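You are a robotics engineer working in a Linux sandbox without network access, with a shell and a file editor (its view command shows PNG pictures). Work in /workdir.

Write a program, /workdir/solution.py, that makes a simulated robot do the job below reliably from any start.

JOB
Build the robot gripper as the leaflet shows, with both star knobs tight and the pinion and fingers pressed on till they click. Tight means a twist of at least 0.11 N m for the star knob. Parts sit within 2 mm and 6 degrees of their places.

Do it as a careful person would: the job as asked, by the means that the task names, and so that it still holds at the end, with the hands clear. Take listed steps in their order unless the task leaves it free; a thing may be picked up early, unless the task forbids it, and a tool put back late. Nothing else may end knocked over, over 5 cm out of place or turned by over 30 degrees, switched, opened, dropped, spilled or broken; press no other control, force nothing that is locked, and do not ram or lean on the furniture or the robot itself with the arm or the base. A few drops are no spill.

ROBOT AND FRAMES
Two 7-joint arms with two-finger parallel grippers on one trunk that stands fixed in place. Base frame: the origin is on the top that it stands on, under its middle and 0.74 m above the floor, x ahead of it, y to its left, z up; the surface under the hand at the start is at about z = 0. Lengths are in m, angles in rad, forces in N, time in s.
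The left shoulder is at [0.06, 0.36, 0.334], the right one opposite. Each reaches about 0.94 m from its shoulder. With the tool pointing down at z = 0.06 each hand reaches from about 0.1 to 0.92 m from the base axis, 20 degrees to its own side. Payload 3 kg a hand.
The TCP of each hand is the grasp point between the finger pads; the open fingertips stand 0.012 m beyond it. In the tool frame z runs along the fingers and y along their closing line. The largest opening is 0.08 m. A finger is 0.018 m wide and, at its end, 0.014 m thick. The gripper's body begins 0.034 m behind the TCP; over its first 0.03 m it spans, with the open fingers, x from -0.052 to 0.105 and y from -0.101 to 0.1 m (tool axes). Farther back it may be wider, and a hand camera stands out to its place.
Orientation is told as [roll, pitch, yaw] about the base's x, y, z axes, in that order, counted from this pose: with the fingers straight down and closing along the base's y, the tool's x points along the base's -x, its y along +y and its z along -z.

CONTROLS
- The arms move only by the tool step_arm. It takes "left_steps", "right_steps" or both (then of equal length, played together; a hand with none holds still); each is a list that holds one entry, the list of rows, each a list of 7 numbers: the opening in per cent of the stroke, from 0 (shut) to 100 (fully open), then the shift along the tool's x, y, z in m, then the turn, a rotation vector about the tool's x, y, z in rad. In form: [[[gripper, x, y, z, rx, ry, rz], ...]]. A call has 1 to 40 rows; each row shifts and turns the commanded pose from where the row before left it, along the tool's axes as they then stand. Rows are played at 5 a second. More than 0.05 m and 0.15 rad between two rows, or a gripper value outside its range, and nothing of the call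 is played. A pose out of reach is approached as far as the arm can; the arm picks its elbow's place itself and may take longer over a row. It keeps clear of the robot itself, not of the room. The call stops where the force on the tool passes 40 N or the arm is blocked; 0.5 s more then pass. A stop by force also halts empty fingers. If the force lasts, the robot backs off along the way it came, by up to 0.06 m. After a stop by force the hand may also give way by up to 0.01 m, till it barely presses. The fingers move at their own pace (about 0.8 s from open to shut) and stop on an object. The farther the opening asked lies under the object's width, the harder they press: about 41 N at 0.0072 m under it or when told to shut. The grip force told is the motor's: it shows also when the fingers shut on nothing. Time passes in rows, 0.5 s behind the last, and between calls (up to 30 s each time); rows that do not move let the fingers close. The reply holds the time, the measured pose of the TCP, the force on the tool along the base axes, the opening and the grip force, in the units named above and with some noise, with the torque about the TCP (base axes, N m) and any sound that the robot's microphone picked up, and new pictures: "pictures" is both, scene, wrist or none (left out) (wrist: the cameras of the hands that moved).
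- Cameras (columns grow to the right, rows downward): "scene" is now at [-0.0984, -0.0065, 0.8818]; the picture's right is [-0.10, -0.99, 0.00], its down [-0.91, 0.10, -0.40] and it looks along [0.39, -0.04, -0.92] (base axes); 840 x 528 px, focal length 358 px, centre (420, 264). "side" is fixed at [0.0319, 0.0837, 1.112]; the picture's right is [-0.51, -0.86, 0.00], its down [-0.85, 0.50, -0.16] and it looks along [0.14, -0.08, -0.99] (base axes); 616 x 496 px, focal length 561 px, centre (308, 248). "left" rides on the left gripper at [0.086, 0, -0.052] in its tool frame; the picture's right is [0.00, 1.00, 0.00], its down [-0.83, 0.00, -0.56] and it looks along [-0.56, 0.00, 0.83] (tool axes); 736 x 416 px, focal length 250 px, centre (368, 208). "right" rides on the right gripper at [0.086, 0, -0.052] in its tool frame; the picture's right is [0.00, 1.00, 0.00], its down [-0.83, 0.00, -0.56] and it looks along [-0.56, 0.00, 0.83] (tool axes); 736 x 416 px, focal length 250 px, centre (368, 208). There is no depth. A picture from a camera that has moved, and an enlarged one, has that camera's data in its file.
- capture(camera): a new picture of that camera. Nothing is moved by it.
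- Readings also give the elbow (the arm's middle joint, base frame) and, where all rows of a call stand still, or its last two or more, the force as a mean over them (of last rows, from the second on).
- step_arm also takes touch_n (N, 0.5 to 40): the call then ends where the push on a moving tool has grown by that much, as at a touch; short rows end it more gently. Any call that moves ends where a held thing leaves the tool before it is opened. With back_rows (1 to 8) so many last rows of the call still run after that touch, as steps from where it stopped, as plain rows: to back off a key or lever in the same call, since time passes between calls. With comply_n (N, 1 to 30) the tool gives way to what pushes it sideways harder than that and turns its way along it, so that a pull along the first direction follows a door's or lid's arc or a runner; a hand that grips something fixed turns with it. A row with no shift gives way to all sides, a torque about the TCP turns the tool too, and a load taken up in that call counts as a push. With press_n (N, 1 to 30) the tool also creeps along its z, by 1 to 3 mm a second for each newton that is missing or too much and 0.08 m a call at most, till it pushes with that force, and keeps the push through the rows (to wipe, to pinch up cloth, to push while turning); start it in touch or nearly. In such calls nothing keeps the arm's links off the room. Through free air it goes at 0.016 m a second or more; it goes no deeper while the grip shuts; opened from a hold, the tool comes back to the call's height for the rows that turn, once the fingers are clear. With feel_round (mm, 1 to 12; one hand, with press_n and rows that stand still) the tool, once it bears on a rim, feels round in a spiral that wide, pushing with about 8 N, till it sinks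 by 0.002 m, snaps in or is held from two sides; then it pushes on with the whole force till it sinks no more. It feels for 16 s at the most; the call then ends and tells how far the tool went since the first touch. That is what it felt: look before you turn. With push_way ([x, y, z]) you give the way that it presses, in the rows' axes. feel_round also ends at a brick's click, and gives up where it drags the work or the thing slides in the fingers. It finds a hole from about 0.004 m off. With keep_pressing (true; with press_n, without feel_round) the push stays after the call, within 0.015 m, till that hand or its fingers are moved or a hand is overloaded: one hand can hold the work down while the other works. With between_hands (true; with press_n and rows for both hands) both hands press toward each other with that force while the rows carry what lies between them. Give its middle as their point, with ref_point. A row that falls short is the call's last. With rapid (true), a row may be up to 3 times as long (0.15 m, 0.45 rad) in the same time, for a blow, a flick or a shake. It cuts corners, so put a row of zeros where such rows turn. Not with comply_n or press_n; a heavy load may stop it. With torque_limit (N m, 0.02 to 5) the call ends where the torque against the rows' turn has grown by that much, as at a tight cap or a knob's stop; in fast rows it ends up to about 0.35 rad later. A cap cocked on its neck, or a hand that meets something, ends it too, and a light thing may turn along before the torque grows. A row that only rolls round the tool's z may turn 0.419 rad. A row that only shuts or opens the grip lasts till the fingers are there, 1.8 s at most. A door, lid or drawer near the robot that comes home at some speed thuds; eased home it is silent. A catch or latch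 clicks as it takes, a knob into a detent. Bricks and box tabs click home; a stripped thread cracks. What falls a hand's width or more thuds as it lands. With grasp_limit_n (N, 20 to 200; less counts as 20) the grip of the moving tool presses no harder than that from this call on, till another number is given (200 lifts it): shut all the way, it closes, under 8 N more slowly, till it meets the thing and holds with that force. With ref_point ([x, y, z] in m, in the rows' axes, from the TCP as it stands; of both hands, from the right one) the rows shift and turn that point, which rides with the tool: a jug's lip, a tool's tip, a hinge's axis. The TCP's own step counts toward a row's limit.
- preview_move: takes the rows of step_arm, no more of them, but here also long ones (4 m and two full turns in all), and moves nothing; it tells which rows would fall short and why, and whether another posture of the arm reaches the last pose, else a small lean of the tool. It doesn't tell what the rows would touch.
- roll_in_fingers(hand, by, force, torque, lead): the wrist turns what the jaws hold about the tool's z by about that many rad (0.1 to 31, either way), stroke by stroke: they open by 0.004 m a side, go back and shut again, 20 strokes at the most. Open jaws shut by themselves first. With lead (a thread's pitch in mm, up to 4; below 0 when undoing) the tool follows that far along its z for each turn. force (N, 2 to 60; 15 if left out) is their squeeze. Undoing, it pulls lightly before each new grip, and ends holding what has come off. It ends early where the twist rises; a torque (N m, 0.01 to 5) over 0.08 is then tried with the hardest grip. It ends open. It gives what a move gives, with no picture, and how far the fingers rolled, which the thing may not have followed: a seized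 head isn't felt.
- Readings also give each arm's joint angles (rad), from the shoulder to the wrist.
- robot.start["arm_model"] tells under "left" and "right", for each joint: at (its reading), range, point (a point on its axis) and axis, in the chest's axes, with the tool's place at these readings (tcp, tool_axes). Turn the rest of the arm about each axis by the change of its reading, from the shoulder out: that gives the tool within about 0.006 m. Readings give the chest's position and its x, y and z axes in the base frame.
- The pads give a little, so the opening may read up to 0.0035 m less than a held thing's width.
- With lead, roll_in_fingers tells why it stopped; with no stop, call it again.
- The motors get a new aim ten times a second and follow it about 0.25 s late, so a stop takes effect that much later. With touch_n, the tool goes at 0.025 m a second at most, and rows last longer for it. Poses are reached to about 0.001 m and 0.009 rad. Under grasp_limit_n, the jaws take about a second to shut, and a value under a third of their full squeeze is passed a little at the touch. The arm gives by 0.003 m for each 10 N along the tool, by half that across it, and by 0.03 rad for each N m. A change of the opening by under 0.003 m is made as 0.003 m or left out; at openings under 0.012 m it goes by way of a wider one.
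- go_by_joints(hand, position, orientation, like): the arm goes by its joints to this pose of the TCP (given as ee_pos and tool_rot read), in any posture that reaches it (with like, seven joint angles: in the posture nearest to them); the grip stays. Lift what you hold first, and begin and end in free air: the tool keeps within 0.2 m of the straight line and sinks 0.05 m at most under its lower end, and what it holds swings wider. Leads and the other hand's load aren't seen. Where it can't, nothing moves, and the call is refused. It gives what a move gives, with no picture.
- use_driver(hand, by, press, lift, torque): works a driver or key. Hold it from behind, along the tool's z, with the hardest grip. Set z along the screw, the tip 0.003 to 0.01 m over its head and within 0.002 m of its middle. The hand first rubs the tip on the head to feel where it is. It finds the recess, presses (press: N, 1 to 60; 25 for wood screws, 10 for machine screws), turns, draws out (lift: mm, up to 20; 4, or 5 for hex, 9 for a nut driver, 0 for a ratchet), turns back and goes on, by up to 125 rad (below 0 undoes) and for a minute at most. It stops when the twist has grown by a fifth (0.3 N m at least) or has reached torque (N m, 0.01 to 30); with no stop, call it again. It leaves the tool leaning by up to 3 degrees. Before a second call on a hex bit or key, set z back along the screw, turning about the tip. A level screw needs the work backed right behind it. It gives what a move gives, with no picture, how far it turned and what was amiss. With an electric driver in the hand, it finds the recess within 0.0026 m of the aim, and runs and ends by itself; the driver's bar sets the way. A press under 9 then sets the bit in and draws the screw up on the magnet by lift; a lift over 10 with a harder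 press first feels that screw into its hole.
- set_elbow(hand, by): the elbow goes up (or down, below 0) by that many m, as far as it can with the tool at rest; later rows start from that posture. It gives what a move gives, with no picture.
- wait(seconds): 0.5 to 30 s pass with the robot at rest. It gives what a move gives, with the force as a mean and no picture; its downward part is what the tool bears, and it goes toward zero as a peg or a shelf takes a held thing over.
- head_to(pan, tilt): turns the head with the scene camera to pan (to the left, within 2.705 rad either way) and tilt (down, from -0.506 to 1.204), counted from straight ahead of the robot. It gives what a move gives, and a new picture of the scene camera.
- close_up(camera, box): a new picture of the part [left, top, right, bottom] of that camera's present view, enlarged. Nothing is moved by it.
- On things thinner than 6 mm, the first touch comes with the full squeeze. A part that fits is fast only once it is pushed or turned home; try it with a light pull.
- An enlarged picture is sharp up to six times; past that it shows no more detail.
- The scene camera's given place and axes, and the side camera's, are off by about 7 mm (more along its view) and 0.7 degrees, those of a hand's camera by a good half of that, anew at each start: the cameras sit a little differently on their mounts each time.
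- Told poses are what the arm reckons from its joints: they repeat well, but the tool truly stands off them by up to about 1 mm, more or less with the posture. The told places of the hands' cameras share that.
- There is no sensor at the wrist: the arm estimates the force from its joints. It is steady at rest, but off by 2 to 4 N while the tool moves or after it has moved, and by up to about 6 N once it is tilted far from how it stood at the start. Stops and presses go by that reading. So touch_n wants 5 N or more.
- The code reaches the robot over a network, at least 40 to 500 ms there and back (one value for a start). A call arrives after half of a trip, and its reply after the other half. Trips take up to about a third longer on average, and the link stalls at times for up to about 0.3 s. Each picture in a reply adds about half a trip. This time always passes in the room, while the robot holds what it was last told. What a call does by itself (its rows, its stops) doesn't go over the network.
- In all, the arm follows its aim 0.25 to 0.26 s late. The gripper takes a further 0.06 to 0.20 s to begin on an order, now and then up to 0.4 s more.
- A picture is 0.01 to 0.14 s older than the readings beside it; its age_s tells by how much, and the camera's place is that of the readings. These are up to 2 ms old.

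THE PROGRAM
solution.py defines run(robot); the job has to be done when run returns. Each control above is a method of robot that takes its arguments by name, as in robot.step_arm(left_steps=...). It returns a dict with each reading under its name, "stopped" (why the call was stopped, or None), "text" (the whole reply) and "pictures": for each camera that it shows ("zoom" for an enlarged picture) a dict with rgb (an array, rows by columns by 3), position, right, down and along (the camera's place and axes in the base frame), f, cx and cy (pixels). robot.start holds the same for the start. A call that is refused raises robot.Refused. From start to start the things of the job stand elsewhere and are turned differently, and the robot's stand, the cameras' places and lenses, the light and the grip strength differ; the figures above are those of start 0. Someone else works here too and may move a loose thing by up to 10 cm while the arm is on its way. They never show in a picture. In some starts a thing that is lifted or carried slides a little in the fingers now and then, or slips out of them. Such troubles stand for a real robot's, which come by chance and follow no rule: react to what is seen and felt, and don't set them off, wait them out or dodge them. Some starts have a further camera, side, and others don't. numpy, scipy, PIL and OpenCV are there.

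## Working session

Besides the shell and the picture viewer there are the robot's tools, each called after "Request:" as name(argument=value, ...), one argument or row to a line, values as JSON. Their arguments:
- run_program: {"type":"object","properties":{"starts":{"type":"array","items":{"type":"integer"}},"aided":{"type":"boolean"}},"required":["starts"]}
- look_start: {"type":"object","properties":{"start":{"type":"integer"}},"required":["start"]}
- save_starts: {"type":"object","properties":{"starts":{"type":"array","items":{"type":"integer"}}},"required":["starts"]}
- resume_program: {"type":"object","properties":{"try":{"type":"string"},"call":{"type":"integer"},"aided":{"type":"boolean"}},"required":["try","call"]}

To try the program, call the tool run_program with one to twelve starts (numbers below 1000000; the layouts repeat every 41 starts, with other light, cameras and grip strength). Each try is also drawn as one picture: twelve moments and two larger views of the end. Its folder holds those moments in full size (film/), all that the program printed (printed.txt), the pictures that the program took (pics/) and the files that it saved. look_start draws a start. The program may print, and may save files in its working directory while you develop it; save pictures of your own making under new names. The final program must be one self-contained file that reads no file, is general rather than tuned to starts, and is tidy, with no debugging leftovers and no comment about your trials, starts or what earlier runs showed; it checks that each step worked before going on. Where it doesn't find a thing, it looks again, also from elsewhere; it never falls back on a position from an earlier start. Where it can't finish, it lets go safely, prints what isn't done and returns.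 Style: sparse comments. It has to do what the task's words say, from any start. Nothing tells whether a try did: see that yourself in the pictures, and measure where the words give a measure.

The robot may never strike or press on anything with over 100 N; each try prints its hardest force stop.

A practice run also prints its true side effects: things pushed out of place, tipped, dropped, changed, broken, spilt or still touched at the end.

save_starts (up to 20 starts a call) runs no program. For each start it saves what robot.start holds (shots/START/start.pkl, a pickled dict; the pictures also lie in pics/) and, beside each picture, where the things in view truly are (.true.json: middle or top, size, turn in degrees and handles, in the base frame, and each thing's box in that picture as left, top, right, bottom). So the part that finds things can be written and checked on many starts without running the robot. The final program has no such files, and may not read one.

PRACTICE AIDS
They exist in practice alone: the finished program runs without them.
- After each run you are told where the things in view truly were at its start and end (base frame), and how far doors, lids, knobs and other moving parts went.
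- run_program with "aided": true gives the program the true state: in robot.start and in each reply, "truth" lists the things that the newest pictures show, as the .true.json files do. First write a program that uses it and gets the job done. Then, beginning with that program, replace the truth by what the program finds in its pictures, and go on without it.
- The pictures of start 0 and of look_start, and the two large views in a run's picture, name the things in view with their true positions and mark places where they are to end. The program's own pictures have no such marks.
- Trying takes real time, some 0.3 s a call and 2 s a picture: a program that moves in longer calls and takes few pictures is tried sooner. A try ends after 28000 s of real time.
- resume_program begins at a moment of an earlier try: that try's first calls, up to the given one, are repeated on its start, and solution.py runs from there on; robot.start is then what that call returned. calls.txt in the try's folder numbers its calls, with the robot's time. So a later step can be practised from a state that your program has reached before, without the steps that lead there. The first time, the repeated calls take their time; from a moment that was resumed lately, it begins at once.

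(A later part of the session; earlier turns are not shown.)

```bash
cd /workdir && cat src/20_fit.py src/25_find.py
```

```text
# ---------------------------------------------------------------- fitting models to pictures

class View:
    """A picture, its camera's true pose (x right, y down, z along) and the shapes that screen things in it."""

    def __init__(self, picture, mount=np.zeros(6), tool=None, screens=()):
        self.rgb, self.tool, self.screens, self.maps = picture["rgb"], tool, list(screens), {}
        self.told = pose(picture["position"], Rotation.from_matrix(
            np.c_[picture["right"], picture["down"], picture["along"]]).as_matrix())
        self.f, self.c = picture["f"], np.array([picture["cx"], picture["cy"]]) - 0.5
        self.size = np.array(self.rgb.shape[1::-1])
        self.lab = cv2.cvtColor(cv2.GaussianBlur(self.rgb.astype(np.float32) / 255, (0, 0), 0.9), cv2.COLOR_RGB2LAB)
        self.remount(mount)
        self.slack = 0.03

    def remount(self, mount):
        self.T = nudge(self.told, mount)
        self.eye = self.T[:3, 3]

    def project(self, P):
        Q = (np.asarray(P) - self.eye) @ self.T[:3, :3]
        return self.c + self.f * Q[..., :2] / np.maximum(Q[..., 2:], 1e-3)

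    def ground(self, uv, z=0.0):
        """Where the rays through these pixels meet the height z."""
        q = (np.asarray(uv, float) - self.c) / self.f
        D = q[..., :1] * self.T[:3, 0] + q[..., 1:] * self.T[:3, 1] + self.T[:3, 2]
        return self.eye + D * (z - self.eye[2]) / np.minimum(D[..., 2:], -1e-3)

    def scale(self, P):
        """Pixels per metre at P."""
        return self.f / np.maximum((np.asarray(P) - self.eye) @ self.T[:3, 2], 1e-3)

    def shows(self, uv, margin=0.0):
        return ((uv > margin) & (uv < self.size - 1 - margin)).all(-1)

    def edges(self, shape, T, margin=4):
        """The model's visible samples: index, pixel, direction across the edge and weight."""
        idx = shape.outline(T, self.eye, self.screens)
        P = put(T, shape.P[idx])
        uv = self.project(P)
        along = self.project(P + 1e-4 * shape.tangent[idx] @ T[:3, :3].T) - uv
        weight = shape.length[idx] * np.minimum(1, np.linalg.norm(along, axis=1) / (1e-4 * self.scale(P)))
        keep = self.shows(uv, margin)
        return idx[keep], uv[keep], (unit(along)[:, ::-1] * [1, -1])[keep], weight[keep]


class Match:
    """The picture edges found within reach of a model's edges."""

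    def __init__(self, view, shape, T, reach):
        idx, uv, normal, weight = view.edges(shape, T)
        self.view, self.total, self.px = view, weight.sum(), float(view.scale(put(T, shape.middle)))
        window = max(reach * self.px, 1.5)
        s = np.arange(-math.ceil(window) - 2, math.ceil(window) + 2.1, 0.5)
        strength = np.zeros((len(idx), len(s) - 2))
        if len(idx):
            line = uv[:, None] + s[:, None] * normal[:, None]
            side = (normal[:, ::-1] * [1, -1])[:, None]
            colour = sum(cv2.remap(view.lab, (line + k * side).astype(np.float32), None, cv2.INTER_CUBIC,
                                   borderMode=cv2.BORDER_REPLICATE) for k in (-1.5, 0, 1.5)) / 3
            strength = np.linalg.norm(colour[:, 2:] - colour[:, :-2], axis=2)
        a, b, c, s = strength[:, :-2], strength[:, 1:-1], strength[:, 2:], s[2:-2]
        merit = np.where((b >= a) & (b > c) & (np.abs(s) <= window + 0.5), b / (b + 2) * np.exp(-(s / window) ** 2), 0)
        rows, k = np.arange(len(idx)), merit.argmax(1)
        a, b, c = a[rows, k], b[rows, k], c[rows, k]
        shift = s[k] + 0.25 * (a - c) / np.minimum(a - 2 * b + c, -1e-6)
        ok = (merit[rows, k] > 0) & (b > 0.45)
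        self.idx, self.P, self.normal = idx[ok], shape.P[idx[ok]], normal[ok]
        self.level = ((uv * normal).sum(1) + shift)[ok]
        self.weight = (weight * b ** 2 / (b ** 2 + 1))[ok]

    def errors(self, T):
        return ((self.view.project(put(T, self.P)) * self.normal).sum(1) - self.level) / self.px

    def support(self, T, tolerance=0.15 * MM):
        return float(self.weight @ np.exp(-(self.errors(T) / max(tolerance, 0.8 / self.px)) ** 2))


def solve(errors, weight, x, sigma, tolerance, rounds=3):
    """Robust least squares, with x held near 0 by a prior of that sigma."""
    free = np.flatnonzero(sigma)
    for _ in range(rounds):
        e = errors(x)
        J = np.stack([(errors(x + 1e-6 * (np.arange(len(x)) == i)) - e) / 1e-6 for i in free], 1)
        w = weight / (1 + (e / tolerance) ** 2) ** 2 / (0.25 * MM) ** 2
        prior = 1 / np.asarray(sigma)[free] ** 2
        x = x.copy()
        x[free] -= np.linalg.solve(J.T * w @ J + np.diag(prior), J.T @ (w * e) + prior * x[free])
    return x


def refine(views, shape, T0, sigma, start=None, reaches=(0.9, 0.5, 0.3, 0.2)):
    """The pose near T0 that best fits the edges, and the share of the model's edges that it explains."""
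    x = np.zeros(6) if start is None else offset(T0, start) * (np.asarray(sigma) > 0)
    for reach in np.array(reaches) * MM:
        found = [Match(v, shape, nudge(T0, x), reach) for v in views]
        weight = np.concatenate([m.weight for m in found])
        if len(weight) < 10:
            return T0, 0.0
        tolerance = max(reach * 0.6, 0.7 / min(m.px for m in found))
        x = solve(lambda y: np.concatenate([m.errors(nudge(T0, y)) for m in found]), weight, x, sigma, tolerance)
    T = nudge(T0, x)
    return T, sum(m.support(T) for m in found) / sum(m.total for m in found)


def edge_maps(view, grain, P):
    """Edge strength in 8 directions, on a copy of the picture with pixels of about that grain."""
    k = min(1.0, 1.2 ** -round(math.log(grain * float(view.scale(P)), 1.2)))
    if k not in view.maps:
        lab = cv2.resize(view.lab, None, fx=k, fy=k, interpolation=cv2.INTER_AREA)
        gx, gy = cv2.Sobel(lab, -1, 1, 0) / 8, cv2.Sobel(lab, -1, 0, 1) / 8
        xx, xy, yy = (np.einsum("ijk,ijk->ij", a, b) for a, b in ((gx, gx), (gx, gy), (gy, gy)))
        raw = np.sqrt(np.abs([xx * math.cos(a) ** 2 + xy * math.sin(2 * a) + yy * math.sin(a) ** 2
                              for a in np.arange(8) * PI / 8]))
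        net = np.maximum(raw - 0.7 * np.roll(raw, 4, 0), 0)
        view.maps[k] = np.pad(net / (net + 2.5), ((0, 0), (1, 1), (1, 1)))
    return view.maps[k], k


def sweep(view, shape, T0, ranges, grain, keep):
    """Tries a grid of nudges of T0 and gives the best few distinct poses."""
    idx, uv, normal, weight = view.edges(shape, T0, margin=-20)
    if len(idx) < 10:
        return []
    pick = np.searchsorted(np.cumsum(weight), (np.arange(260) + 0.5) / 260 * weight.sum())
    P, uv, normal = shape.P[idx[pick]], uv[pick], normal[pick]
    maps, k = edge_maps(view, grain, put(T0, shape.middle))
    J = np.stack([view.project(put(nudge(T0, d), P)) - uv for d in np.eye(6) * 1e-4]) * 1e4 * k
    steps = 1.5 / np.maximum(np.sqrt((J ** 2).sum(2).mean(1)), 1e-6)
    axes = [np.linspace(-r, r, 2 * math.ceil(r / s) + 1) for r, s in zip(ranges, steps)]
    grid = np.stack(np.meshgrid(*axes, indexing="ij"), -1).reshape(-1, 6).astype(np.float32)
    way = np.round(np.arctan2(normal[:, 1], normal[:, 0]) * 8 / PI).astype(int) % 8
    base, J = ((uv + 0.5) * k + 1).astype(np.float32), J.astype(np.float32)
    score = np.concatenate([
        maps[way, np.clip((base[:, 1] + g @ J[..., 1]).astype(np.int32), 0, maps.shape[1] - 1),
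             np.clip((base[:, 0] + g @ J[..., 0]).astype(np.int32), 0, maps.shape[2] - 1)].mean(1)
        for g in np.array_split(grid, len(grid) // 2000 + 1)])
    best = []
    while len(best) < keep and score.max() > (0.8 * best[0][0] if best else 0):
        i = score.argmax()
        best.append((score[i], nudge(T0, grid[i].astype(float))))
        score[(np.abs(grid - grid[i]) <= 1.6 * steps).all(1)] = 0
    return [T for _, T in best]


def locate(view, shape, T0, ranges, sigma, grain=0.5 * MM, keep=3):
    fits = [refine([view], shape, T0, sigma, T) for T in sweep(view, shape, T0, ranges, grain, keep)]
    return max(fits, key=lambda f: f[1], default=(T0, 0.0))


def hand_eye(views, shape, T0):
    """A camera's error of mounting, and the pose of a thing on the table that it saw from several sides."""
    found = []
    for view in views:
        T, quality = locate(view, shape, T0, (0.016, 0.016, 0.004, 0, 0, 0.06), (0.02, 0.02, 0.006, 0.02, 0.02, 0.1),
                            grain=1.2 * MM)
        T, quality = locate(view, shape, T, (0.002, 0.002, 0.002, 0, 0, 0.01), (0.01, 0.01, 0.006, 0.02, 0.02, 0.05))
        note("  calibration view", round(quality, 2), np.round(offset(T0, T) * 1000, 1))  #DEV
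        if quality > 0.45:
            found.append(Match(view, shape, T, 0.2 * MM))
    if len(found) < 3:
        return None

    def errors(x):
        return np.concatenate([m.errors(m.view.T @ inv(nudge(m.view.told, x[6:])) @ nudge(T0, x[:6])) for m in found])

    x, sigma = np.zeros(12), [0.05, 0.05, 0, 0, 0, 0.3] + [0.005] * 3 + [0.01] * 3
    for tolerance in (0.05, 0.003, 0.001):
        x = solve(errors, np.concatenate([m.weight for m in found]) / 20, x, sigma, tolerance)
    note("  mount", np.round(x[6:] * 1000, 2), "residual", np.round(np.median(np.abs(errors(x))) * 1000, 3))  #DEV
    return (x[6:], nudge(T0, x[:6])) if np.median(np.abs(errors(x))) < 0.5 * MM else None


# ---------------------------------------------------------------- finding things by colour and outline

PAINT = {"body": "grey", "servo": "grey", "pinion": "yellow", "rack": "blue", "spacer": "grey", "cover": "green",
         "knob": "grey", "finger": "orange", "tip": "red"}


def tints(view):
    L = np.log(cv2.GaussianBlur(view.rgb.astype(np.float32), (0, 0), 1.0) + 6)
    return np.dstack([L[..., 0] - L[..., 1], L[..., 2] - L[..., 1], L.mean(2)])


def table_tone(view):
    """The tint of the table between the arms."""
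    P = np.array(list(itertools.product(np.linspace(0.15, 0.35, 30), np.linspace(-0.2, 0.2, 30), [0])))
    return np.median(sample(tints(view), view.project(P)), 0)


def sample(image, uv):
    h, w = image.shape[:2]
    return image[np.clip(uv[..., 1] + 0.5, 0, h - 1).astype(int), np.clip(uv[..., 0] + 0.5, 0, w - 1).astype(int)]


def colours(view, tone):
    """Masks of the colours in a picture, judged against the table."""
    F = tints(view)
    some = F[::4, ::4].reshape(-1, 3)
    for radius in (0.08, 0.05, 0.04):
        near = some[np.linalg.norm(some[:, :2] - tone[:2], axis=1) < radius]
        tone = np.median(near, 0) if len(near) > 500 else tone
    u, v, light = np.moveaxis(F - tone, 2, 0)
    wood = (np.hypot(u - 0.01, v + 0.01) < 0.075) & (light > -1.0)
    card = ~wood & (v < -0.04) & (v > -0.4) & (u > 0.04) & (u < 0.26)
    return {"wood": wood, "card": card, "brown": wood | card, "dark": light < -0.7, "dim": light < -0.1,
            "odd": (np.hypot(u, v) > 0.15) | (light < -1.0),
            "grey": (v > 0.09) & (u > -0.35) & (u < 0.6 * v - 0.06) | (light < -1.2) & (np.abs(u) < 0.3),
            "yellow": (v < -0.55) & (u < 0.25) & (u > -0.2), "orange": (v < -0.4) & (u > 0.25),
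            "red": (u > 0.65) & (v > -0.25), "green": (u < -0.5) & (v < 0.15), "blue": (u < -0.32) & (v > 0.45)}


def disc(radius):
    return cv2.getStructuringElement(cv2.MORPH_ELLIPSE, (2 * round(radius) + 1,) * 2)


def silhouette(view, shape, T, size, corner=0, k=1.0):
    mask = np.zeros(size, np.uint8)
    for lump in shape.lumps:
        uv = np.clip((view.project(put(T, lump)) - corner + 0.5) * k - 0.5, -4000, 4000)
        cv2.fillConvexPoly(mask, cv2.convexHull(np.round(uv * 16).astype(np.int32)), 1, cv2.LINE_8, 4)
    return mask


def islands(view, mask, wood, least, most, shore):
    """The patches of the mask that lie on the table and whose area is in that range, with their places."""
    px = float(view.scale(view.ground(view.size / 2)))
    mask = cv2.morphologyEx(mask.astype(np.uint8), cv2.MORPH_CLOSE, disc(min(1.5 * MM * px, 10)))
    _, labels, stats, middles = cv2.connectedComponentsWithStats(mask)
    for n, (area, middle) in enumerate(zip(stats[1:, 4], middles[1:]), 1):
        P = view.ground(middle, 0.01)
        px = float(view.scale(P))
        if least < area / px ** 2 < most and -0.08 < P[0] < 0.72 and dist(P, view.eye) < 1.3:
            patch = (labels == n).astype(np.uint8)
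            inner, outer = (cv2.dilate(patch, np.ones((2 * round(r * px) + 1,) * 2)) for r in (0.004, 0.009))
            if wood[outer > inner].sum() > shore * (outer > inner).sum():
                yield patch, P


def guesses(view, patch, P, shape, ways, spins):
    """(overlap, index of the resting way, pose) for the poses whose outline best covers the patch."""
    px = float(view.scale(P))
    k = min(1.0, 24 / (shape.radius * px))
    pad = round(2.6 * shape.radius * px)
    x, y, w, h = cv2.boundingRect(patch)
    field = cv2.resize(np.pad(patch[y:y + h, x:x + w], pad).astype(np.float32), None, fx=k, fy=k,
                       interpolation=cv2.INTER_AREA)
    found = []
    for n, rest in enumerate(ways):
        period = 2 * PI / (spins if abs(rest[2, 2]) > 0.999 else 1)
        for yaw in np.arange(0, period - 0.01, PI / 12):
            T = pose(R=rz(yaw)) @ rest
            middle = put(T, shape.middle)
            T[:3, 3] += view.ground(view.project(P), middle[2]) - middle
            corner = view.project(P) - pad / 2
            stamp = silhouette(view, shape, T, (round(pad * k),) * 2, corner, k).astype(np.float32)
            _, common, _, place = cv2.minMaxLoc(cv2.GaussianBlur(cv2.matchTemplate(field, stamp, cv2.TM_CCORR), (3, 3), 0))
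            shift = np.array(place) / k + [x - pad, y - pad] - corner
            T[:3, 3] += view.ground(view.project(P) + shift, middle[2]) - put(T, shape.middle)
            found.append((common / (field.sum() + stamp.sum() - common), n, T))
    return sorted(found, key=lambda g: -g[0])


def slide(view, shape, T, reach, spin, sink=0.0003, keep=3):
    """Fits a thing that lies on the table."""
    frame = pose(put(T, shape.middle))
    L = inv(frame) @ T
    found, quality = locate(view, merged([(shape, L)]), frame, (reach, reach, 0, 0, 0, spin),
                            (0.01, 0.01, sink, 0, 0, 2 * spin), max(0.5 * MM, reach / 12), keep)
    return found @ L, quality


def triangulate(steep, low, shape, T, spin):
    """Betters a pose found in a steep view by a second view from low down."""
    frame = pose(put(T, shape.middle))
    L = inv(frame) @ T
    shape = merged([(shape, L)])
    near, quality = locate(low, shape, frame, (0.002, 0.002, 0, 0, 0, 0), (0.003, 0.003, 0, 0, 0, spin))
    if quality < 0.15:
        return T, quality
    found = [Match(steep, shape, frame, 0.2 * MM), Match(low, shape, near, 0.2 * MM)]
    x = solve(lambda y: np.concatenate([m.errors(nudge(frame, y)) for m in found]),
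              np.concatenate([m.weight / m.weight.sum() * 20 for m in found]), np.zeros(6),
              (0.01, 0.01, 0.001, 0, 0, spin), 0.002)
    note("  low", round(quality, 2), mm(offset(frame, near)), "joint", mm(x))  #DEV
    return nudge(frame, x) @ L, quality


def spot(view, masks, kind, shape=None):
    """(merit, pose) for each part of that kind in the picture, the best first."""
    mask = masks[PAINT[kind]] if shape is None else ~masks["wood"]
    shape = shape or SHAPES[kind]
    sizes = np.sort(shape.high - shape.low)
    # Bare metal mirrors the table, so a spacer's patch shows only a bit of it.
    shiny = kind == "spacer"
    found = []
    for patch, P in islands(view, mask, masks["wood"], sizes[0] * sizes[1] * (0.08 if shiny else 0.4),
                            sizes[1] * sizes[2] * (1.5 if shiny else 4.5), 0.65 if shiny else 0.35):
        dark, dim = (masks[shade][patch > 0].mean() for shade in ("dark", "dim"))
        if {"servo": dark < 0.45, "knob": dim < 0.6, "spacer": dark > 0.45}.get(kind):
            continue
        options = guesses(view, patch, P, shape, RESTS[kind], 48 if shiny else SPINS.get(kind, 1))
        tried, fits = [], []
        for overlap, n, T in options:
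            angles = [dist(offset(T, S)[3:]) for m, S in tried if m == n]
            if shiny:
                skip = any(not 0.3 < a < PI - 0.3 for a in angles)
            else:
                skip = overlap < max(0.45, options[0][0] - 0.15) or len(angles) == 3 or min(angles, default=1) < 0.3
            if not skip:
                tried.append((n, T))
                spin = 0.3 * n if shiny else min(0.2, 1.2 * PI / SPINS.get(kind, 1))
                T, quality = slide(view, shape, T, 0.007 if shiny else 0.002 + shape.radius / 20, spin, keep=2)
                in_view = view.shows(view.project(put(T, shape.P))).mean()
                fits.append((quality * in_view ** 2 * (1 if shiny else min(1, overlap / 0.8)) * (1 if n else 1.1), T))
                note("      guess", kind, np.round(P[:2], 3), n, round(float(overlap), 2), round(quality, 2)) if VERBOSE else None  #DEV
        found += sorted(fits, key=lambda f: -f[0])[:1]
    return sorted(found, key=lambda f: -f[0])


def pairs(a, b, across, n):
    """Points on both sides of the line from a to b."""
    return np.stack([np.linspace(a, b, n) + s * np.array(across) for s in (-1, 1)], 1)


def leaflet_marks(d):
    lines = [pairs((0, -200, 0), (0, 200, 0), (-d, 0, 0), 40)]
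    lines += [pairs((4, s * 210, 11), (30, s * 210, 82), (0, s * d, 0), 5) for s in (1, -1)]
    face = pairs((8, -200, 22), (8, 200, 22), (0, 0, 0), 20)
    return [(np.vstack(lines), "grey", "wood", 1.0), (face, "wood", "wood", -1.0)]


def carton_marks(d):
    ring = np.stack([lathe(27, 0, [(54.5 + s * d, 140)], 24)[0] for s in (-1, 1)], 1)
    foot = [pairs((-95, s * 105, 0), (95, s * 105, 0), (0, s * d, 0), 10) for s in (1, -1)]
    foot += [pairs((-105, -95, 0), (-105, 95, 0), (-d, 0, 0), 10)]
    return [(ring, "orange", "brown", 1.0), (np.vstack(foot), "card", "wood", 0.5)]


def probe(view, masks, marks, middle, reach, step):
    """The score and (x, y, heading) of the best place within reach for a thing whose colour changes at the marks."""
    xs, ys, yaws = (c + np.linspace(-r, r, 2 * math.ceil(r / s) + 1) for c, r, s in zip(middle, reach, step))
    places = np.array(list(itertools.product(xs, ys, [0])))
    scores = np.zeros((len(yaws), len(places)))
    for score, yaw in zip(scores, yaws):
        for points, inner, outer, weight in marks:
            uv = view.project(places[:, None, None] + points * MM @ rz(yaw).T)
            hit = sample(masks[inner], uv[:, :, 0]) & sample(masks[outer], uv[:, :, 1]) & view.shows(uv).all(2)
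            score += weight * hit.mean(1)
    k, n = np.nonzero(scores > scores.max() - 0.012)
    return scores.max(), np.median(np.c_[places[n, :2], yaws[k]], 0)


class Bulky:
    """A leaflet on its stand, or the stack of cartons."""

    def __init__(self, kind, place):
        self.kind, self.T, self.source = kind, pose((*place[:2], 0), rz(place[2])), None
        self.marks = leaflet_marks if kind == "leaflet" else carton_marks

    def boxes(self):
        if self.kind == "carton":
            return [box(self.T, -112, 112, -112, 112, 0, 140)]
        return [box(self.T @ pose(R=turn((0, 0.35, 0))), 0, 60, -210, 210, 0, 282), box(self.T, 97, 193, -210, 210, 0, 265)]

    def refit(self, view, masks):
        score, place = probe(view, masks, self.marks(3), (*self.T[:2, 3], heading(self.T)), (0.02, 0.02, 0.06),
                             (0.002, 0.004, 0.01))
        note("  refit", self.kind, round(score, 2), mm(place - (*self.T[:2, 3], heading(self.T))))  #DEV
        if score > 0.15:
            self.T, self.source = pose((*place[:2], 0), rz(place[2])), view


def bulky_things(view, masks):
    """(score, thing) for the leaflets and cartons in a wide picture."""
    found = []
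    for kind, marks, step in (("leaflet", leaflet_marks, (0.01, 0.02, 0.05)), ("carton", carton_marks, (0.015, 0.015, 0.1))):
        for y in np.arange(-1.0, 1.1, 0.25):
            score, place = probe(view, masks, marks(9), (0.47, y, 0), (0.16, 0.13, 0.2), step)
            if score > 0.35:
                found.append((score, Bulky(kind, place)))
    return found
```

```bash
cd /workdir && cat src/30_kin.py src/35_balls.py src/40_space.py
```

```text
# ---------------------------------------------------------------- the arms

DH = [(0, 0.334, 0), (0, 0, -PI / 2), (0, 0.316, PI / 2), (0.0825, 0, PI / 2),
      (-0.0825, 0.384, -PI / 2), (0, 0, PI / 2), (0.088, 0, PI / 2)]
FLANGE = {"left": at(z=207.2, yaw=-3 * PI / 4), "right": at(z=207.2, yaw=3 * PI / 4)}
FOOT = {"left": np.array([0.06, 0.36, 0.0]), "right": np.array([0.06, -0.36, 0.0])}
SIGN = {"left": np.array([-1, 1, -1, -1, -1, -1, -1]), "right": np.array([1, 1, 1, -1, 1, -1, 1])}
ZERO = {"left": np.array([0, 0, 0, 0, 0, PI, -PI / 4]), "right": np.array([0, 0, 0, 0, 0, PI, PI / 4])}
LOW = np.array([-2.862, -1.728, -2.862, -3.037, -2.862, 0.018, -2.862])
HIGH = np.array([2.862, 1.728, 2.862, -0.105, 2.862, 3.717, 2.862])
FULL_STROKE = 3.2


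def joint_frame(k, q):
    a, d, alpha = DH[k]
    c, s, ca, sa = np.cos(q), np.sin(q), math.cos(alpha), math.sin(alpha)
    T = np.zeros(np.shape(q) + (4, 4))
    T[..., 0, 0], T[..., 0, 1], T[..., 0, 3] = c, -s, a
    T[..., 1, 0], T[..., 1, 1], T[..., 1, 2], T[..., 1, 3] = s * ca, c * ca, -sa, -sa * d
    T[..., 2, 0], T[..., 2, 1], T[..., 2, 2], T[..., 2, 3] = s * sa, c * sa, ca, ca * d
    T[..., 3, 3] = 1
    return T


def chain(hand, Q):
    """The frames of links 1 to 7 and of the tool, for postures Q."""
    frames = [pose(FOOT[hand])]
    for k in range(7):
        frames.append(frames[-1] @ joint_frame(k, np.asarray(Q)[..., k]))
    return frames[1:] + [frames[-1] @ FLANGE[hand]]


def postures(hand, T, q7=np.linspace(-2.8, 2.8, 113), margin=0.03):
    """All postures that reach the tool pose T, one family member for each angle of the last joint."""
    T6 = T @ inv(FLANGE[hand]) @ np.linalg.inv(joint_frame(6, q7))
    w = T6[:, :3, 3] - FOOT[hand] - [0, 0, DH[0][1]]
    upper, fore = math.hypot(0.316, 0.0825), math.hypot(0.384, 0.0825)
    with np.errstate(invalid="ignore"):
        q4 = np.arccos((upper ** 2 + fore ** 2 - (w ** 2).sum(1)) / (2 * upper * fore))
        q4 -= PI + math.atan2(0.0825, 0.316) + math.atan2(0.0825, 0.384)
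        # The shoulder as seen from links 5 and 6.
        sx = 0.0825 - 0.0825 * np.cos(q4) - 0.316 * np.sin(q4)
        sz = -0.384 - 0.316 * np.cos(q4) + 0.0825 * np.sin(q4)
        v = -np.einsum("nji,nj->ni", T6[:, :3, :3], w)
        q5 = np.arcsin(v[:, 2] / sx)
    found = []
    for a5 in (q5, wrap(PI - q5)):
        q6 = (np.arctan2(sz, sx * np.cos(a5)) - np.arctan2(v[:, 1], v[:, 0]) + 1) % (2 * PI) - 1
        R3 = (T6[:, :3, :3] @ np.swapaxes(joint_frame(3, q4) @ joint_frame(4, a5) @ joint_frame(5, q6), 1, 2)[:, :3, :3])
        for s in (1, -1):
            q1 = np.arctan2(s * R3[:, 1, 2], s * R3[:, 0, 2])
            q3 = np.arctan2(s * R3[:, 2, 1], -s * R3[:, 2, 0])
            found.append(np.c_[q1, s * np.arccos(np.clip(R3[:, 2, 2], -1, 1)), q3, q4, a5, q6, q7])
    Q = np.vstack(found)
    return Q[((Q > LOW + margin) & (Q < HIGH - margin)).all(1)]


def apart(hand, a, b):
    """How far the joints stand apart in two postures, at the most."""
    return np.linalg.norm((np.array(chain(hand, a)) - chain(hand, b))[:, :3, 3], axis=1).max()


def nearest(hand, T, q):
    """The posture for T that is most like q, in a list that is empty if there is none."""
    family = postures(hand, T)
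    return list(family[np.argsort(np.linalg.norm(family - q, axis=1))[:1]])



def beads(n, a, b, r):
    return [(*p, r) for p in np.linspace(a, b, n)]


LINKS = [np.array(b) * MM for b in (
    beads(3, (0, 0, -170), (0, 0, -60), 58) + beads(2, (0, 0, 0), (0, -70, 0), 61),
    beads(2, (0, 0, 0), (0, 0, 70), 61) + beads(3, (0, -60, 0), (0, -170, 0), 59),
    beads(2, (0, 0, -100), (30, 20, -50), 60) + beads(2, (82, 0, 0), (82, 55, 0), 58),
    beads(2, (0, 0, 0), (0, 0, 55), 58) + beads(2, (-55, 50, 20), (-82, 100, 0), 60),
    beads(2, (0, 0, -225), (0, 35, -185), 57) + beads(4, (0, 72, -145), (0, 92, -50), 38)
    + beads(2, (0, 25, 0), (0, 75, 0), 56),
    beads(2, (0, 0, 5), (44, 8, 8), 53) + beads(2, (88, -12, 0), (88, 36, 0), 48),
    [(0, 0, 75, 48), (42, 42, 82, 32), (-42, -42, 82, 32)])]
LINK_BALLS = {"right": LINKS,
              "left": [b * ([1, 1, -1, 1] if k % 2 else [1, -1, 1, 1]) for k, b in enumerate(LINKS)]}
PALM_BALLS = np.array(beads(11, (0, -84, -52), (0, 84, -52), 19) + beads(8, (0, -80, -76), (0, 80, -76), 24)
                      + beads(6, (0, -74, -98), (0, 74, -98), 29)
                      + beads(2, (-41, 0, -55), (-41, 0, -74), 19) + [(92, 0, -70, 23), (62, 0, -92, 22), (38, 0, -104, 22)]) * MM
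JAW_BALLS = np.array([(x, y, 8, 4) for x in (-5.3, 0, 5.3) for y in (3.8, 10.2)]
                     + [(-2.5, 7.5, 0, 7.5), (2.5, 7.5, 0, 7.5), (0, 15, -11, 9.5), (0, 19, -25, 11)]) * MM
# The room that the robot keeps free around each arm's foot.
BASE_BALLS = {hand: np.array([(62, y, z, 99) for z in (20, 65, 107)] + [(-10, y, 40, 110)]) * MM
              for hand, y in zip(HANDS, (354.5, -354.5))}


def carried(T, balls):
    """Balls (x, y, z, r) that ride with the frames T, in the base frame."""
    P = balls[:, :3] @ np.swapaxes(T[..., :3, :3], -1, -2) + T[..., None, :3, 3]
    return np.concatenate([P, np.broadcast_to(balls[:, 3:], P.shape[:-1] + (1,))], -1)


def hand_balls(opening):
    jaw = JAW_BALLS + [0, opening / 2, 0, 0]
    return np.vstack([PALM_BALLS, jaw, jaw * [1, -1, 1, 1]])


def arm_balls(hand, Q, tool):
    return [carried(F, b) for F, b in zip(chain(hand, Q), LINK_BALLS[hand] + [tool])]


# ---------------------------------------------------------------- keeping clear

SWAY = np.array([1, 1, 1, 1, 0.6, 0.6, 0.3])


def box(T, x0, x1, y0, y1, z0, z1):
    """A box in the frame T, as its own frame and half its size."""
    low, high = np.array([x0, y0, z0]) * MM, np.array([x1, y1, z1]) * MM
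    return T @ pose((low + high) / 2), (high - low) / 2


def filling(boxes):
    """Balls that cover these boxes."""
    balls = []
    for T, half in boxes:
        r = max(half.min(), 5 * MM)
        axes = [np.linspace(-1, 1, math.ceil(1.5 * max(h - r, 0) / r) + 1) * max(h - r, 0) for h in half]
        balls += [(*put(T, p), 1.2 * r) for p in itertools.product(*axes)]
    return np.array(balls).reshape(-1, 4)


def clearance(boxes, P):
    """The distance from the points P to the nearest box."""
    return np.min([np.linalg.norm(np.maximum(np.abs(put(inv(T), P)) - half, 0), axis=-1) for T, half in boxes], 0)


def ball_gap(A, B):
    d = (A[..., :3] ** 2).sum(-1)[..., None] + (B[..., :3] ** 2).sum(-1)[..., None, :]
    d -= 2 * A[..., :3] @ np.swapaxes(B[..., :3], -1, -2)
    return (np.sqrt(np.maximum(d, 0)) - A[..., 3:] - B[..., None, :, 3]).min((-1, -2))


def strain(hand, Q):
    """How awkward the postures Q are."""
    slack = np.minimum(Q - LOW, HIGH - Q)
    return (0.25 * Q[..., 2] ** 2 + 0.2 * Q[..., 4] ** 2 + 0.1 * Q[..., 0] ** 2 + 0.01 * Q[..., 6] ** 2
            + (np.maximum(0.35 - slack, 0) ** 2).sum(-1) * 8 + np.maximum(Q[..., 3] + 0.9, 0) ** 2 * 6)


def tightness(room):
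    return 2 * max(1 - room / 0.015, 0) ** 2


class Space:
    """The room around one arm whose tool fills the given balls, and has to stay away from the barred poses."""

    def __init__(self, hand, tool, boxes, balls, barred):
        self.hand, self.tool, self.balls, self.barred = hand, tool, balls, barred
        frames = np.array([inv(T) for T, _ in boxes])
        self.axes, self.origin = frames[:, :3, :3].reshape(-1, 3), frames[:, :3, 3].ravel()
        self.half = np.concatenate([half for _, half in boxes])
        self.base = BASE_BALLS[hand]

    def gap(self, B):
        q = (np.abs(B[..., :3] @ self.axes.T + self.origin) - self.half).reshape(B.shape[:-1] + (-1, 3))
        gap = (np.sqrt((np.maximum(q, 0) ** 2).sum(-1).min(-1)) - B[..., 3]).min(-1)
        floor = (B[..., 2] - B[..., 3]).min(-1) + 0.5 * MM
        return np.where(floor < 0, floor, np.minimum(gap, ball_gap(B, self.balls)))

    def tool_room(self, poses):
        B = carried(np.asarray(poses), self.tool)
        return np.minimum(self.gap(B), ball_gap(B, self.base))

    def arm_room(self, Q):
        links = arm_balls(self.hand, Q, self.tool)
        wrist = np.concatenate(links[4:], -2)
        own = np.min([ball_gap(wrist, self.base), ball_gap(wrist, np.concatenate(links[:2], -2)) - 25 * MM,
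                      ball_gap(links[7], links[4][..., :5, :])], 0)
        return np.minimum(own, self.gap(np.concatenate(links[1:7], -2) + [0, 0, 0, 10 * MM]))

    def room(self, Q):
        return np.minimum(self.arm_room(Q), self.tool_room(chain(self.hand, Q)[7]))

    def stance(self, poses):
        """The cost and first posture of the best way to pass through these tool poses, or None."""
        families = [postures(self.hand, T, margin=0.05) for T in poses]
        gaps = [offset(T, B) for T in poses for B in self.barred]
        if not all(len(f) for f in families) or any(dist(d[:3]) < 0.015 and dist(d[3:]) < 0.25 for d in gaps):
            return None
        order = np.argsort(strain(self.hand, families[-1]))
        for some in (order[:12], order[12::3]):
            steps = [families[-1][some]]
            cost = np.zeros(len(some))
            for family in families[-2::-1]:
                d = np.linalg.norm(steps[-1][:, None] - family, axis=2)
                cost += np.where(d.min(1) < 0.8, 0, np.inf)
                steps.append(family[d.argmin(1)])
            Q = np.array(steps)
            if len(some):
                room = self.arm_room(Q).min(0)
                cost += strain(self.hand, Q).max(0) + np.where(room > 0, np.maximum(1 - room / 0.03, 0) ** 2, np.inf)
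                if cost.min() < np.inf:
                    return float(cost.min()), Q[-1, cost.argmin()]
        return None

    def lane(self, T, back):
        """The cost and first posture of a straight move that ends at T and begins that far back, or None."""
        path = [pose(back * k) @ T for k in np.linspace(1, 0, 6)]
        room = self.tool_room(path).min()
        stance = room > MM and self.stance([path[0], path[-1]])
        return (stance[0] + tightness(room), stance[1]) if stance else None

    def free_roll(self, q):
        """How far the hand can roll on about its own axis."""
        rolls = np.linspace(0.1, FULL_STROKE, 30)
        Q = q + rolls[:, None] * np.eye(7)[6]
        blocked = (Q[:, 6] > 2.5) | (self.tool_room(chain(self.hand, Q)[7]) < 6 * MM)
        return rolls[blocked].min(initial=FULL_STROKE) - 0.1

    def hubs(self, ends):
        """Postures to pass by: spread over the table with the tool down, and around both ends."""
        rng = np.random.default_rng(0)
        folds = [(-0.75, -2.75), (-0.3, -2.5), (0.1, -2.3), (-0.45, -2.15), (0.15, -1.8), (-0.9, -2.4)]
        nodes = [(q1, q2, 0, q4, 0, q2 - q4, q7) for q1 in np.arange(-2, 2.1, 0.5) for q2, q4 in folds
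                 for q7 in (ends[0][6], ends[1][6], (ends[0][6] + ends[1][6]) / 2)]
        for q in ends:
            T = chain(self.hand, q)[7]
            for shift in [(0, 0, 0.05), (0, 0, 0.12), (0, 0, 0.22), (0.1, 0, 0.05), (-0.1, 0, 0.1), (0.15, 0, 0.15)]:
                nodes += nearest(self.hand, pose(shift) @ T, q)
            nodes += list(q + rng.normal(0, 0.25, (25, 7)))
        Q = np.clip(nodes, LOW + 0.05, HIGH - 0.05)
        return Q[(self.room(Q) > 0.02) & (chain(self.hand, Q)[7][:, 2, 3] > 0.1)]

    def by_hubs(self, q0, q1, passable):
        nodes = np.vstack([q0, q1, self.hubs((q0, q1))])
        places = chain(self.hand, nodes)[7][:, :3, 3]
        cost = 0.3 + cdist(nodes * SWAY, nodes * SWAY) + 2 * cdist(places, places)
        cost[0, 1] = cost[1, 0] = np.inf
        for _ in range(500):
            before, path = dijkstra(cost, indices=1, return_predecessors=True)[1], [0]
            if before[0] < 0:
                break
            while path[-1] != 1:
                path.append(before[path[-1]])
            blocked = next(((a, b) for a, b in zip(path, path[1:]) if not passable(nodes[a], nodes[b])), None)
            if not blocked:
                return list(nodes[path[1:]])
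            cost[blocked] = cost[blocked[::-1]] = np.inf
        return None

    @staticmethod
    def by_trees(q0, q1, passable):
        """Grows a tree of ways from each end till the two meet, then cuts the corners."""
        rng, trees = np.random.default_rng(0), ([[q0]], [[q1]])

        def closest(tree, q):
            return tree[np.linalg.norm((np.array([way[-1] for way in tree]) - q) * SWAY, axis=1).argmin()]

        for _ in range(4000):
            k = int(len(trees[1]) < len(trees[0]))
            aim = np.clip(q0 + rng.uniform(-0.3, 1.3) * (q1 - q0) + rng.normal(0, 0.8, 7), LOW + 0.05, HIGH - 0.05)
            way = closest(trees[k], aim)
            q = way[-1] + (aim - way[-1]) * min(rng.uniform(0.15, 0.7) / dist(aim, way[-1]), 1)
            if passable(way[-1], q):
                trees[k].append(way + [q])
                rest = closest(trees[1 - k], q)
                if passable(q, rest[-1]):
                    way, found = (way + [q] + rest[::-1])[::1 - 2 * k], []
                    while len(way) > 1:
                        way = way[next(i for i in range(len(way) - 1, 0, -1) if i == 1 or passable(way[0], way[i])):]
                        found.append(way[0])
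                    return found
        return None

    def route(self, q0, q1):
        """Postures to go by from q0 to q1 with room to spare, or None."""
        room = np.minimum(self.room(np.array([q0, q1])) - MM, 0.015)
        lowest = min(*chain(self.hand, np.array([q0, q1]))[7][:, 2, 3], 0.1) - 0.02

        def passable(a, b):
            Q = np.linspace(a, b, 3 + int(np.abs(a - b) @ [30, 30, 25, 25, 15, 12, 8]))
            near = [np.linalg.norm(Q - q, axis=1) for q in (q0, q1)]
            need = np.minimum(0.015, np.minimum(room[0] + 0.03 * near[0], room[1] + 0.03 * near[1]))
            return (chain(self.hand, Q)[7][:, 2, 3].min() > lowest
                    and all((self.room(Q[k::4]) > need[k::4]).all() for k in (2, 0, 1, 3) if k < len(Q)))

        return [q1] if passable(q0, q1) else self.by_hubs(q0, q1, passable) or self.by_trees(q0, q1, passable)
```

```bash
cd /workdir && cat src/50_arm.py src/60_rig.py
```

```text
# ---------------------------------------------------------------- driving an arm

CAMERA = pose((0.0864, 0, -0.052), turn((0, -0.597, 0)) @ rz(PI / 2))
GIVE = 0.35 * MM


class Trouble(Exception):
    """A step did not go as it should."""


class Lost(Trouble):
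    """A part is not where it should be; it was last near that place."""

    def __init__(self, message, kind, place):
        super().__init__(message)
        self.kind, self.place = kind, place


class Link:
    """The robot and its latest readings."""

    def __init__(self, robot):
        self.robot, self.now, self.clicks = robot, robot.start, 0

    def call(self, control, **arguments):
        try:
            reply = getattr(self.robot, control)(**arguments)
        except self.robot.Refused as refusal:
            note("REFUSED", control, str(refusal))  #DEV
            raise Trouble(f"{control} was refused ({refusal})") from None
        if "left_ee_pos" in reply:
            self.now = reply
        heard = [line for line in reply["text"].splitlines() if line.startswith("heard")]
        self.clicks += any("snap" in line or "click" in line for line in heard)
        trace(control, arguments, reply)  #DEV
        return reply

    def zoom(self, camera, corner, size):
        return self.call("close_up", camera=camera, box=[*corner.tolist(), *(corner + size).tolist()])["pictures"]["zoom"]


class Arm:
    def __init__(self, link, hand):
        self.link, self.hand = link, hand
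        self.opening, self.mount, self.calibrated = self.width, np.zeros(6), False
        self.load, self.hold, self.grip, self.gripped, self.aim = None, None, None, 0.0, self.T
        self.lens = View(link.now["pictures"].get(hand) or link.call("capture", camera=hand)["pictures"][hand])
        self.gaps, self.barred = [], []

    def read(self, name):
        return np.array(self.link.now[f"{self.hand}_{name}"], float)

    @property
    def T(self):
        return pose(self.read("ee_pos"), Rotation.from_euler("xyz", self.read("tool_rot")).as_matrix() @ DOWN)

    @property
    def q(self):
        return SIGN[self.hand] * self.read("joint angles") + ZERO[self.hand]

    @property
    def width(self):
        return float(self.read("grip_width"))

    def mind_load(self, reply):
        if self.load and self.opening == 0 and ("left the tool" in (reply["stopped"] or "") or self.width < self.gripped / 2):
            kind, self.load = self.load.kind, None
            raise Lost(f"the {kind} slipped out of the {self.hand} hand", kind, self.T[:3, 3] * [1, 1, 0])
        return reply

    def play(self, poses, **options):
        """Plays one row for each of these poses, and keeps track of the commanded pose."""
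        for k in range(0, len(poses), 40):
            path = [self.aim] + poses[k:k + 40]
            rows = [[min(self.opening / 0.08, 1) * 100, *offset(a, b).tolist()] for a, b in zip(path, path[1:])]
            reply = self.link.call("step_arm", **{f"{self.hand}_steps": [rows]}, **options)
            short = "out of reach" in reply["text"]
            self.aim = self.T if reply["stopped"] or short else path[-1]
            if short:
                self.barred.append(poses[-1])
            elif "press_n" in options and not reply["stopped"]:
                self.aim = nudge(self.aim, (0, 0, offset(self.aim, self.T)[2] + GIVE * options["press_n"], 0, 0, 0))
            note("   rows", len(rows), "miss", np.round(offset(path[-1], self.T) * 1000, 1), "F", self.read("contact_force"), "w", self.width)  #DEV
            if self.mind_load(reply)["stopped"]:
                break
        return reply

    def line(self, A, B, pace):
        d = offset(A, B)
        n = max(1, math.ceil(max(dist(d[:3]) / pace, dist(d[3:]) / min(5 * pace, 0.14))))
        return [nudge(A, d * k / n) for k in range(1, n + 1)]

    def glide(self, T, pace=0.025, **options):
        """A straight move, at that pace in m a row."""
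        return self.play(self.line(self.aim, T, pace), **options)

    def settle(self, T, pace=0.015, **options):
        """A straight move whose last row is large enough to get past the arm's dead band."""
        near = nudge(lifted(T, 1.5 * MM), (0, 0, 0, 0, 0, 0.012))
        return self.play(self.line(self.aim, near, pace) + [near, T], **options)

    def jaws(self, opening):
        self.opening = opening = min(opening, 0.08)
        for _ in range(4):
            if abs(self.width - opening) < 3 * MM:
                return
            self.play([self.aim] * 2)
        raise Trouble(f"the {self.hand} jaws don't open")

    def shut(self, width):
        """Shuts the jaws, and tells whether they hold something of that width."""
        self.opening, before = 0.0, 1.0
        for _ in range(3):
            self.play([self.aim] * 2)
            if self.width < width + 2.5 * MM or self.width > before - MM:
                break
            before = self.width
        self.gripped = self.width
        return -3.6 * MM < self.width - width < 2.5 * MM

    def roll(self, angle, pace=0.4, **options):
        """Turns the hand about its own axis, clockwise as seen from behind."""
        angles = np.linspace(0, angle, 2 + int(abs(angle) / pace))[1:]
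        if self.play([self.aim @ at(yaw=a) for a in angles], **options)["stopped"]:
            raise Trouble(f"the {self.hand} hand was stopped as it turned")

    def ease(self):
        """Takes the push off after a press."""
        self.glide(nudge(self.aim, (0, 0, offset(self.aim, self.T)[2], 0, 0, 0)))

    def rise(self, height):
        self.aim = self.T
        self.glide(lifted(self.aim, height))

    def swing(self, q):
        T = chain(self.hand, q)[7]
        try:
            reply = self.link.call("go_by_joints", hand=self.hand, position=T[:3, 3].tolist(),
                                   orientation=Rotation.from_matrix(T[:3, :3] @ DOWN).as_euler("xyz").tolist(),
                                   like=((q - ZERO[self.hand]) * SIGN[self.hand]).tolist())
        except Trouble:
            note("   by rows", np.round(self.q, 2), np.round(q, 2))  #DEV
            path = [self.aim, *chain(self.hand, np.linspace(self.q, q, 11)[1:])[7]]
            return self.play([S for A, B in zip(path, path[1:]) for S in self.line(A, B, 0.025)])
        self.aim = self.T if reply["stopped"] else T
        note("   swing", self.hand, np.round(q, 2), "miss", np.round(np.abs(self.q - q).max(), 3), np.round(dist(self.T[:3, 3], T[:3, 3]) * 1000, 1), reply["stopped"] or "")  #DEV
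        return self.mind_load(reply)

    def screens(self, T):
        """The jaws and what they hold, with the tool at T."""
        jaws = [(JAW, T @ pose(R=rz(a)) @ pose((0, self.width / 2, 0))) for a in (0, PI)]
        return jaws + ([(self.load.shape, T @ self.hold)] if self.load else [])

    def view(self, picture):
        """The told places of camera and tool disagree by a constant, which is taken out here."""
        self.gaps.append(picture["position"] - (self.T @ CAMERA)[:3, 3])
        view = View(dict(picture, position=picture["position"] - np.median(self.gaps, 0)), self.mount)
        view.tool = view.told @ inv(CAMERA)
        view.screens = self.screens(view.tool)
        return view

    def wide(self):
        return self.view(self.link.call("capture", camera=self.hand)["pictures"][self.hand])

    def look(self, points, margin=0.004):
        """An enlarged picture of these points."""
        lens = self.lens
        lens.told = self.T @ CAMERA
        lens.remount(self.mount)
        uv = np.clip(lens.project(points), 0, lens.size)
        extent = uv.max(0) - uv.min(0) + 2 * margin * lens.scale(np.mean(points, 0))
        size = np.round(lens.size * np.clip((extent / lens.size).max(), 1 / 6, 1)).astype(int)
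        corner = np.clip((uv.max(0) + uv.min(0) - size) / 2, 0, lens.size - size).astype(int)
        return self.view(self.link.zoom(self.hand, corner, size))


# ---------------------------------------------------------------- the table and the two arms

PARKED = {hand: np.array([0.7 * s, -0.45, 0, -2.35, 0, 1.4, -0.8 * s]) for hand, s in zip(HANDS, (1, -1))}
MAST = ([box(at(yaw=k * PI / 4), -49, 49, -20, 20, 0, 60) for k in range(4)]
        + [box(at(), -34, 34, -34, 34, 60, 84), box(at(), -110, 75, -25, 25, 84, 107),
           box(pose((0, 0, 0.104), turn((0, -0.11, 0))), -40, 16, -22, 22, 0, 900), box(at(), -200, -20, -70, 70, 780, 1000)])
FENCES = [box(at(), 735, 1200, -1500, 1500, 0, 1200), box(at(), -600, 800, 790, 1200, 0, 1200)]


class Thing:
    """A part of the kit. Its source is the wide picture that showed it, till it has been seen from close by."""

    def __init__(self, kind, T, merit=1.0, source=None):
        self.kind, self.shape, self.T, self.merit, self.source = kind, SHAPES[kind], T, merit, source
        self.members = [(kind, np.eye(4))]

    def boxes(self, T=None):
        T = self.T if T is None else T
        return [box(T @ seat, *b) for kind, seat in self.members for b in BULK[kind]]

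    def points(self, T=None):
        corners = list(itertools.product(*zip(self.shape.low, self.shape.high)))
        return put(self.T if T is None else T, corners)

    @property
    def middle(self):
        return put(self.T, self.shape.middle)

    @property
    def upright(self):
        return self.T[2, 2] > 0.98

    @property
    def spin(self):
        """How far to look for its heading."""
        return 0 if self.kind == "spacer" and self.upright else 0.06

    def set_member(self, n, kind, seat):
        self.members[n:n + 1] = [(kind, seat)]
        self.shape = merged([(SHAPES[k], S) for k, S in self.members])

    def drop_member(self):
        self.members.pop()
        self.set_member(0, *self.members[0])


class Clutter:
    kind = "clutter"

    def __init__(self, T, size, source=None):
        self.T, self.size, self.source = T, np.array(size), source

    def boxes(self):
        return [(lifted(self.T, self.size[2] / 2), self.size / 2)]


class Rig:
    def __init__(self, robot):
        self.link = Link(robot)
        self.arms = [Arm(self.link, hand) for hand in HANDS]
        self.things, self.bulky, self.clutter = [], [], []

    def other(self, arm):
        return self.arms[arm is self.arms[0]]

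    def everything(self, skip=()):
        return [t for t in self.things + self.bulky + self.clutter if t not in skip]

    def space(self, arm, opening, skip=(), beside=None, load=np.zeros((0, 4))):
        """The room for an arm with that opening and load, beside the other arm's balls (parked, if not given)."""
        other = self.other(arm).hand
        beside = arm_balls(other, PARKED[other], hand_balls(0.08)) if beside is None else beside
        balls = np.vstack([np.vstack(beside) + [0, 0, 0, 25 * MM], BASE_BALLS[other]])
        boxes = MAST + FENCES + [b for t in self.everything(skip) for b in t.boxes()]
        return Space(arm.hand, np.vstack([hand_balls(min(opening, 0.08)), load]), boxes, balls, arm.barred)

    def travel(self, arm, q):
        other = self.other(arm)
        load = filling(arm.load.boxes(arm.hold) if arm.load else [])
        route = self.space(arm, arm.width, (), arm_balls(other.hand, other.q, hand_balls(other.width)), load).route(arm.q, q)
        if route is None:
            raise Trouble(f"the {arm.hand} arm finds no free way")
        for via in route:
            pieces = math.ceil((np.abs(via - arm.q) / [1.0, 1.0, 1.2, 1.2, 1.6, 1.6, 6]).max())
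            for step in np.linspace(arm.q, via, pieces + 1)[1:]:
                if arm.swing(step)["stopped"]:
                    raise Trouble(f"the {arm.hand} arm was stopped on its way")
                if apart(arm.hand, arm.q, step) > 0.08:
                    raise Trouble(f"the {arm.hand} arm took another posture")

    def park(self, arm):
        if dist(arm.q, PARKED[arm.hand]) > 0.2:
            self.travel(arm, PARKED[arm.hand])

    def engage(self, arm, q):
        self.park(self.other(arm))
        self.travel(arm, q)

    def effort(self, arm, q):
        """The cost of bringing an arm to that posture."""
        other = self.other(arm)
        return 0.12 * dist(arm.q, q) + 0.3 * (dist(other.q, PARKED[other.hand]) > 0.2)

    def viewpoints(self, arm, P, height, yaws=np.arange(12) * PI / 6):
        """(cost, posture, heading) for upright poses of the hand from which its camera sees P."""
        space, found = self.space(arm, arm.width), []
        for yaw in yaws:
            T = pose(P + UP * height, rz(yaw) @ DOWN) @ pose((0.35 * height - 0.07, 0, 0))
            stance = space.tool_room(T) > 0.02 and space.stance([T])
            if stance:
                found.append((*stance, yaw))
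        return found
```

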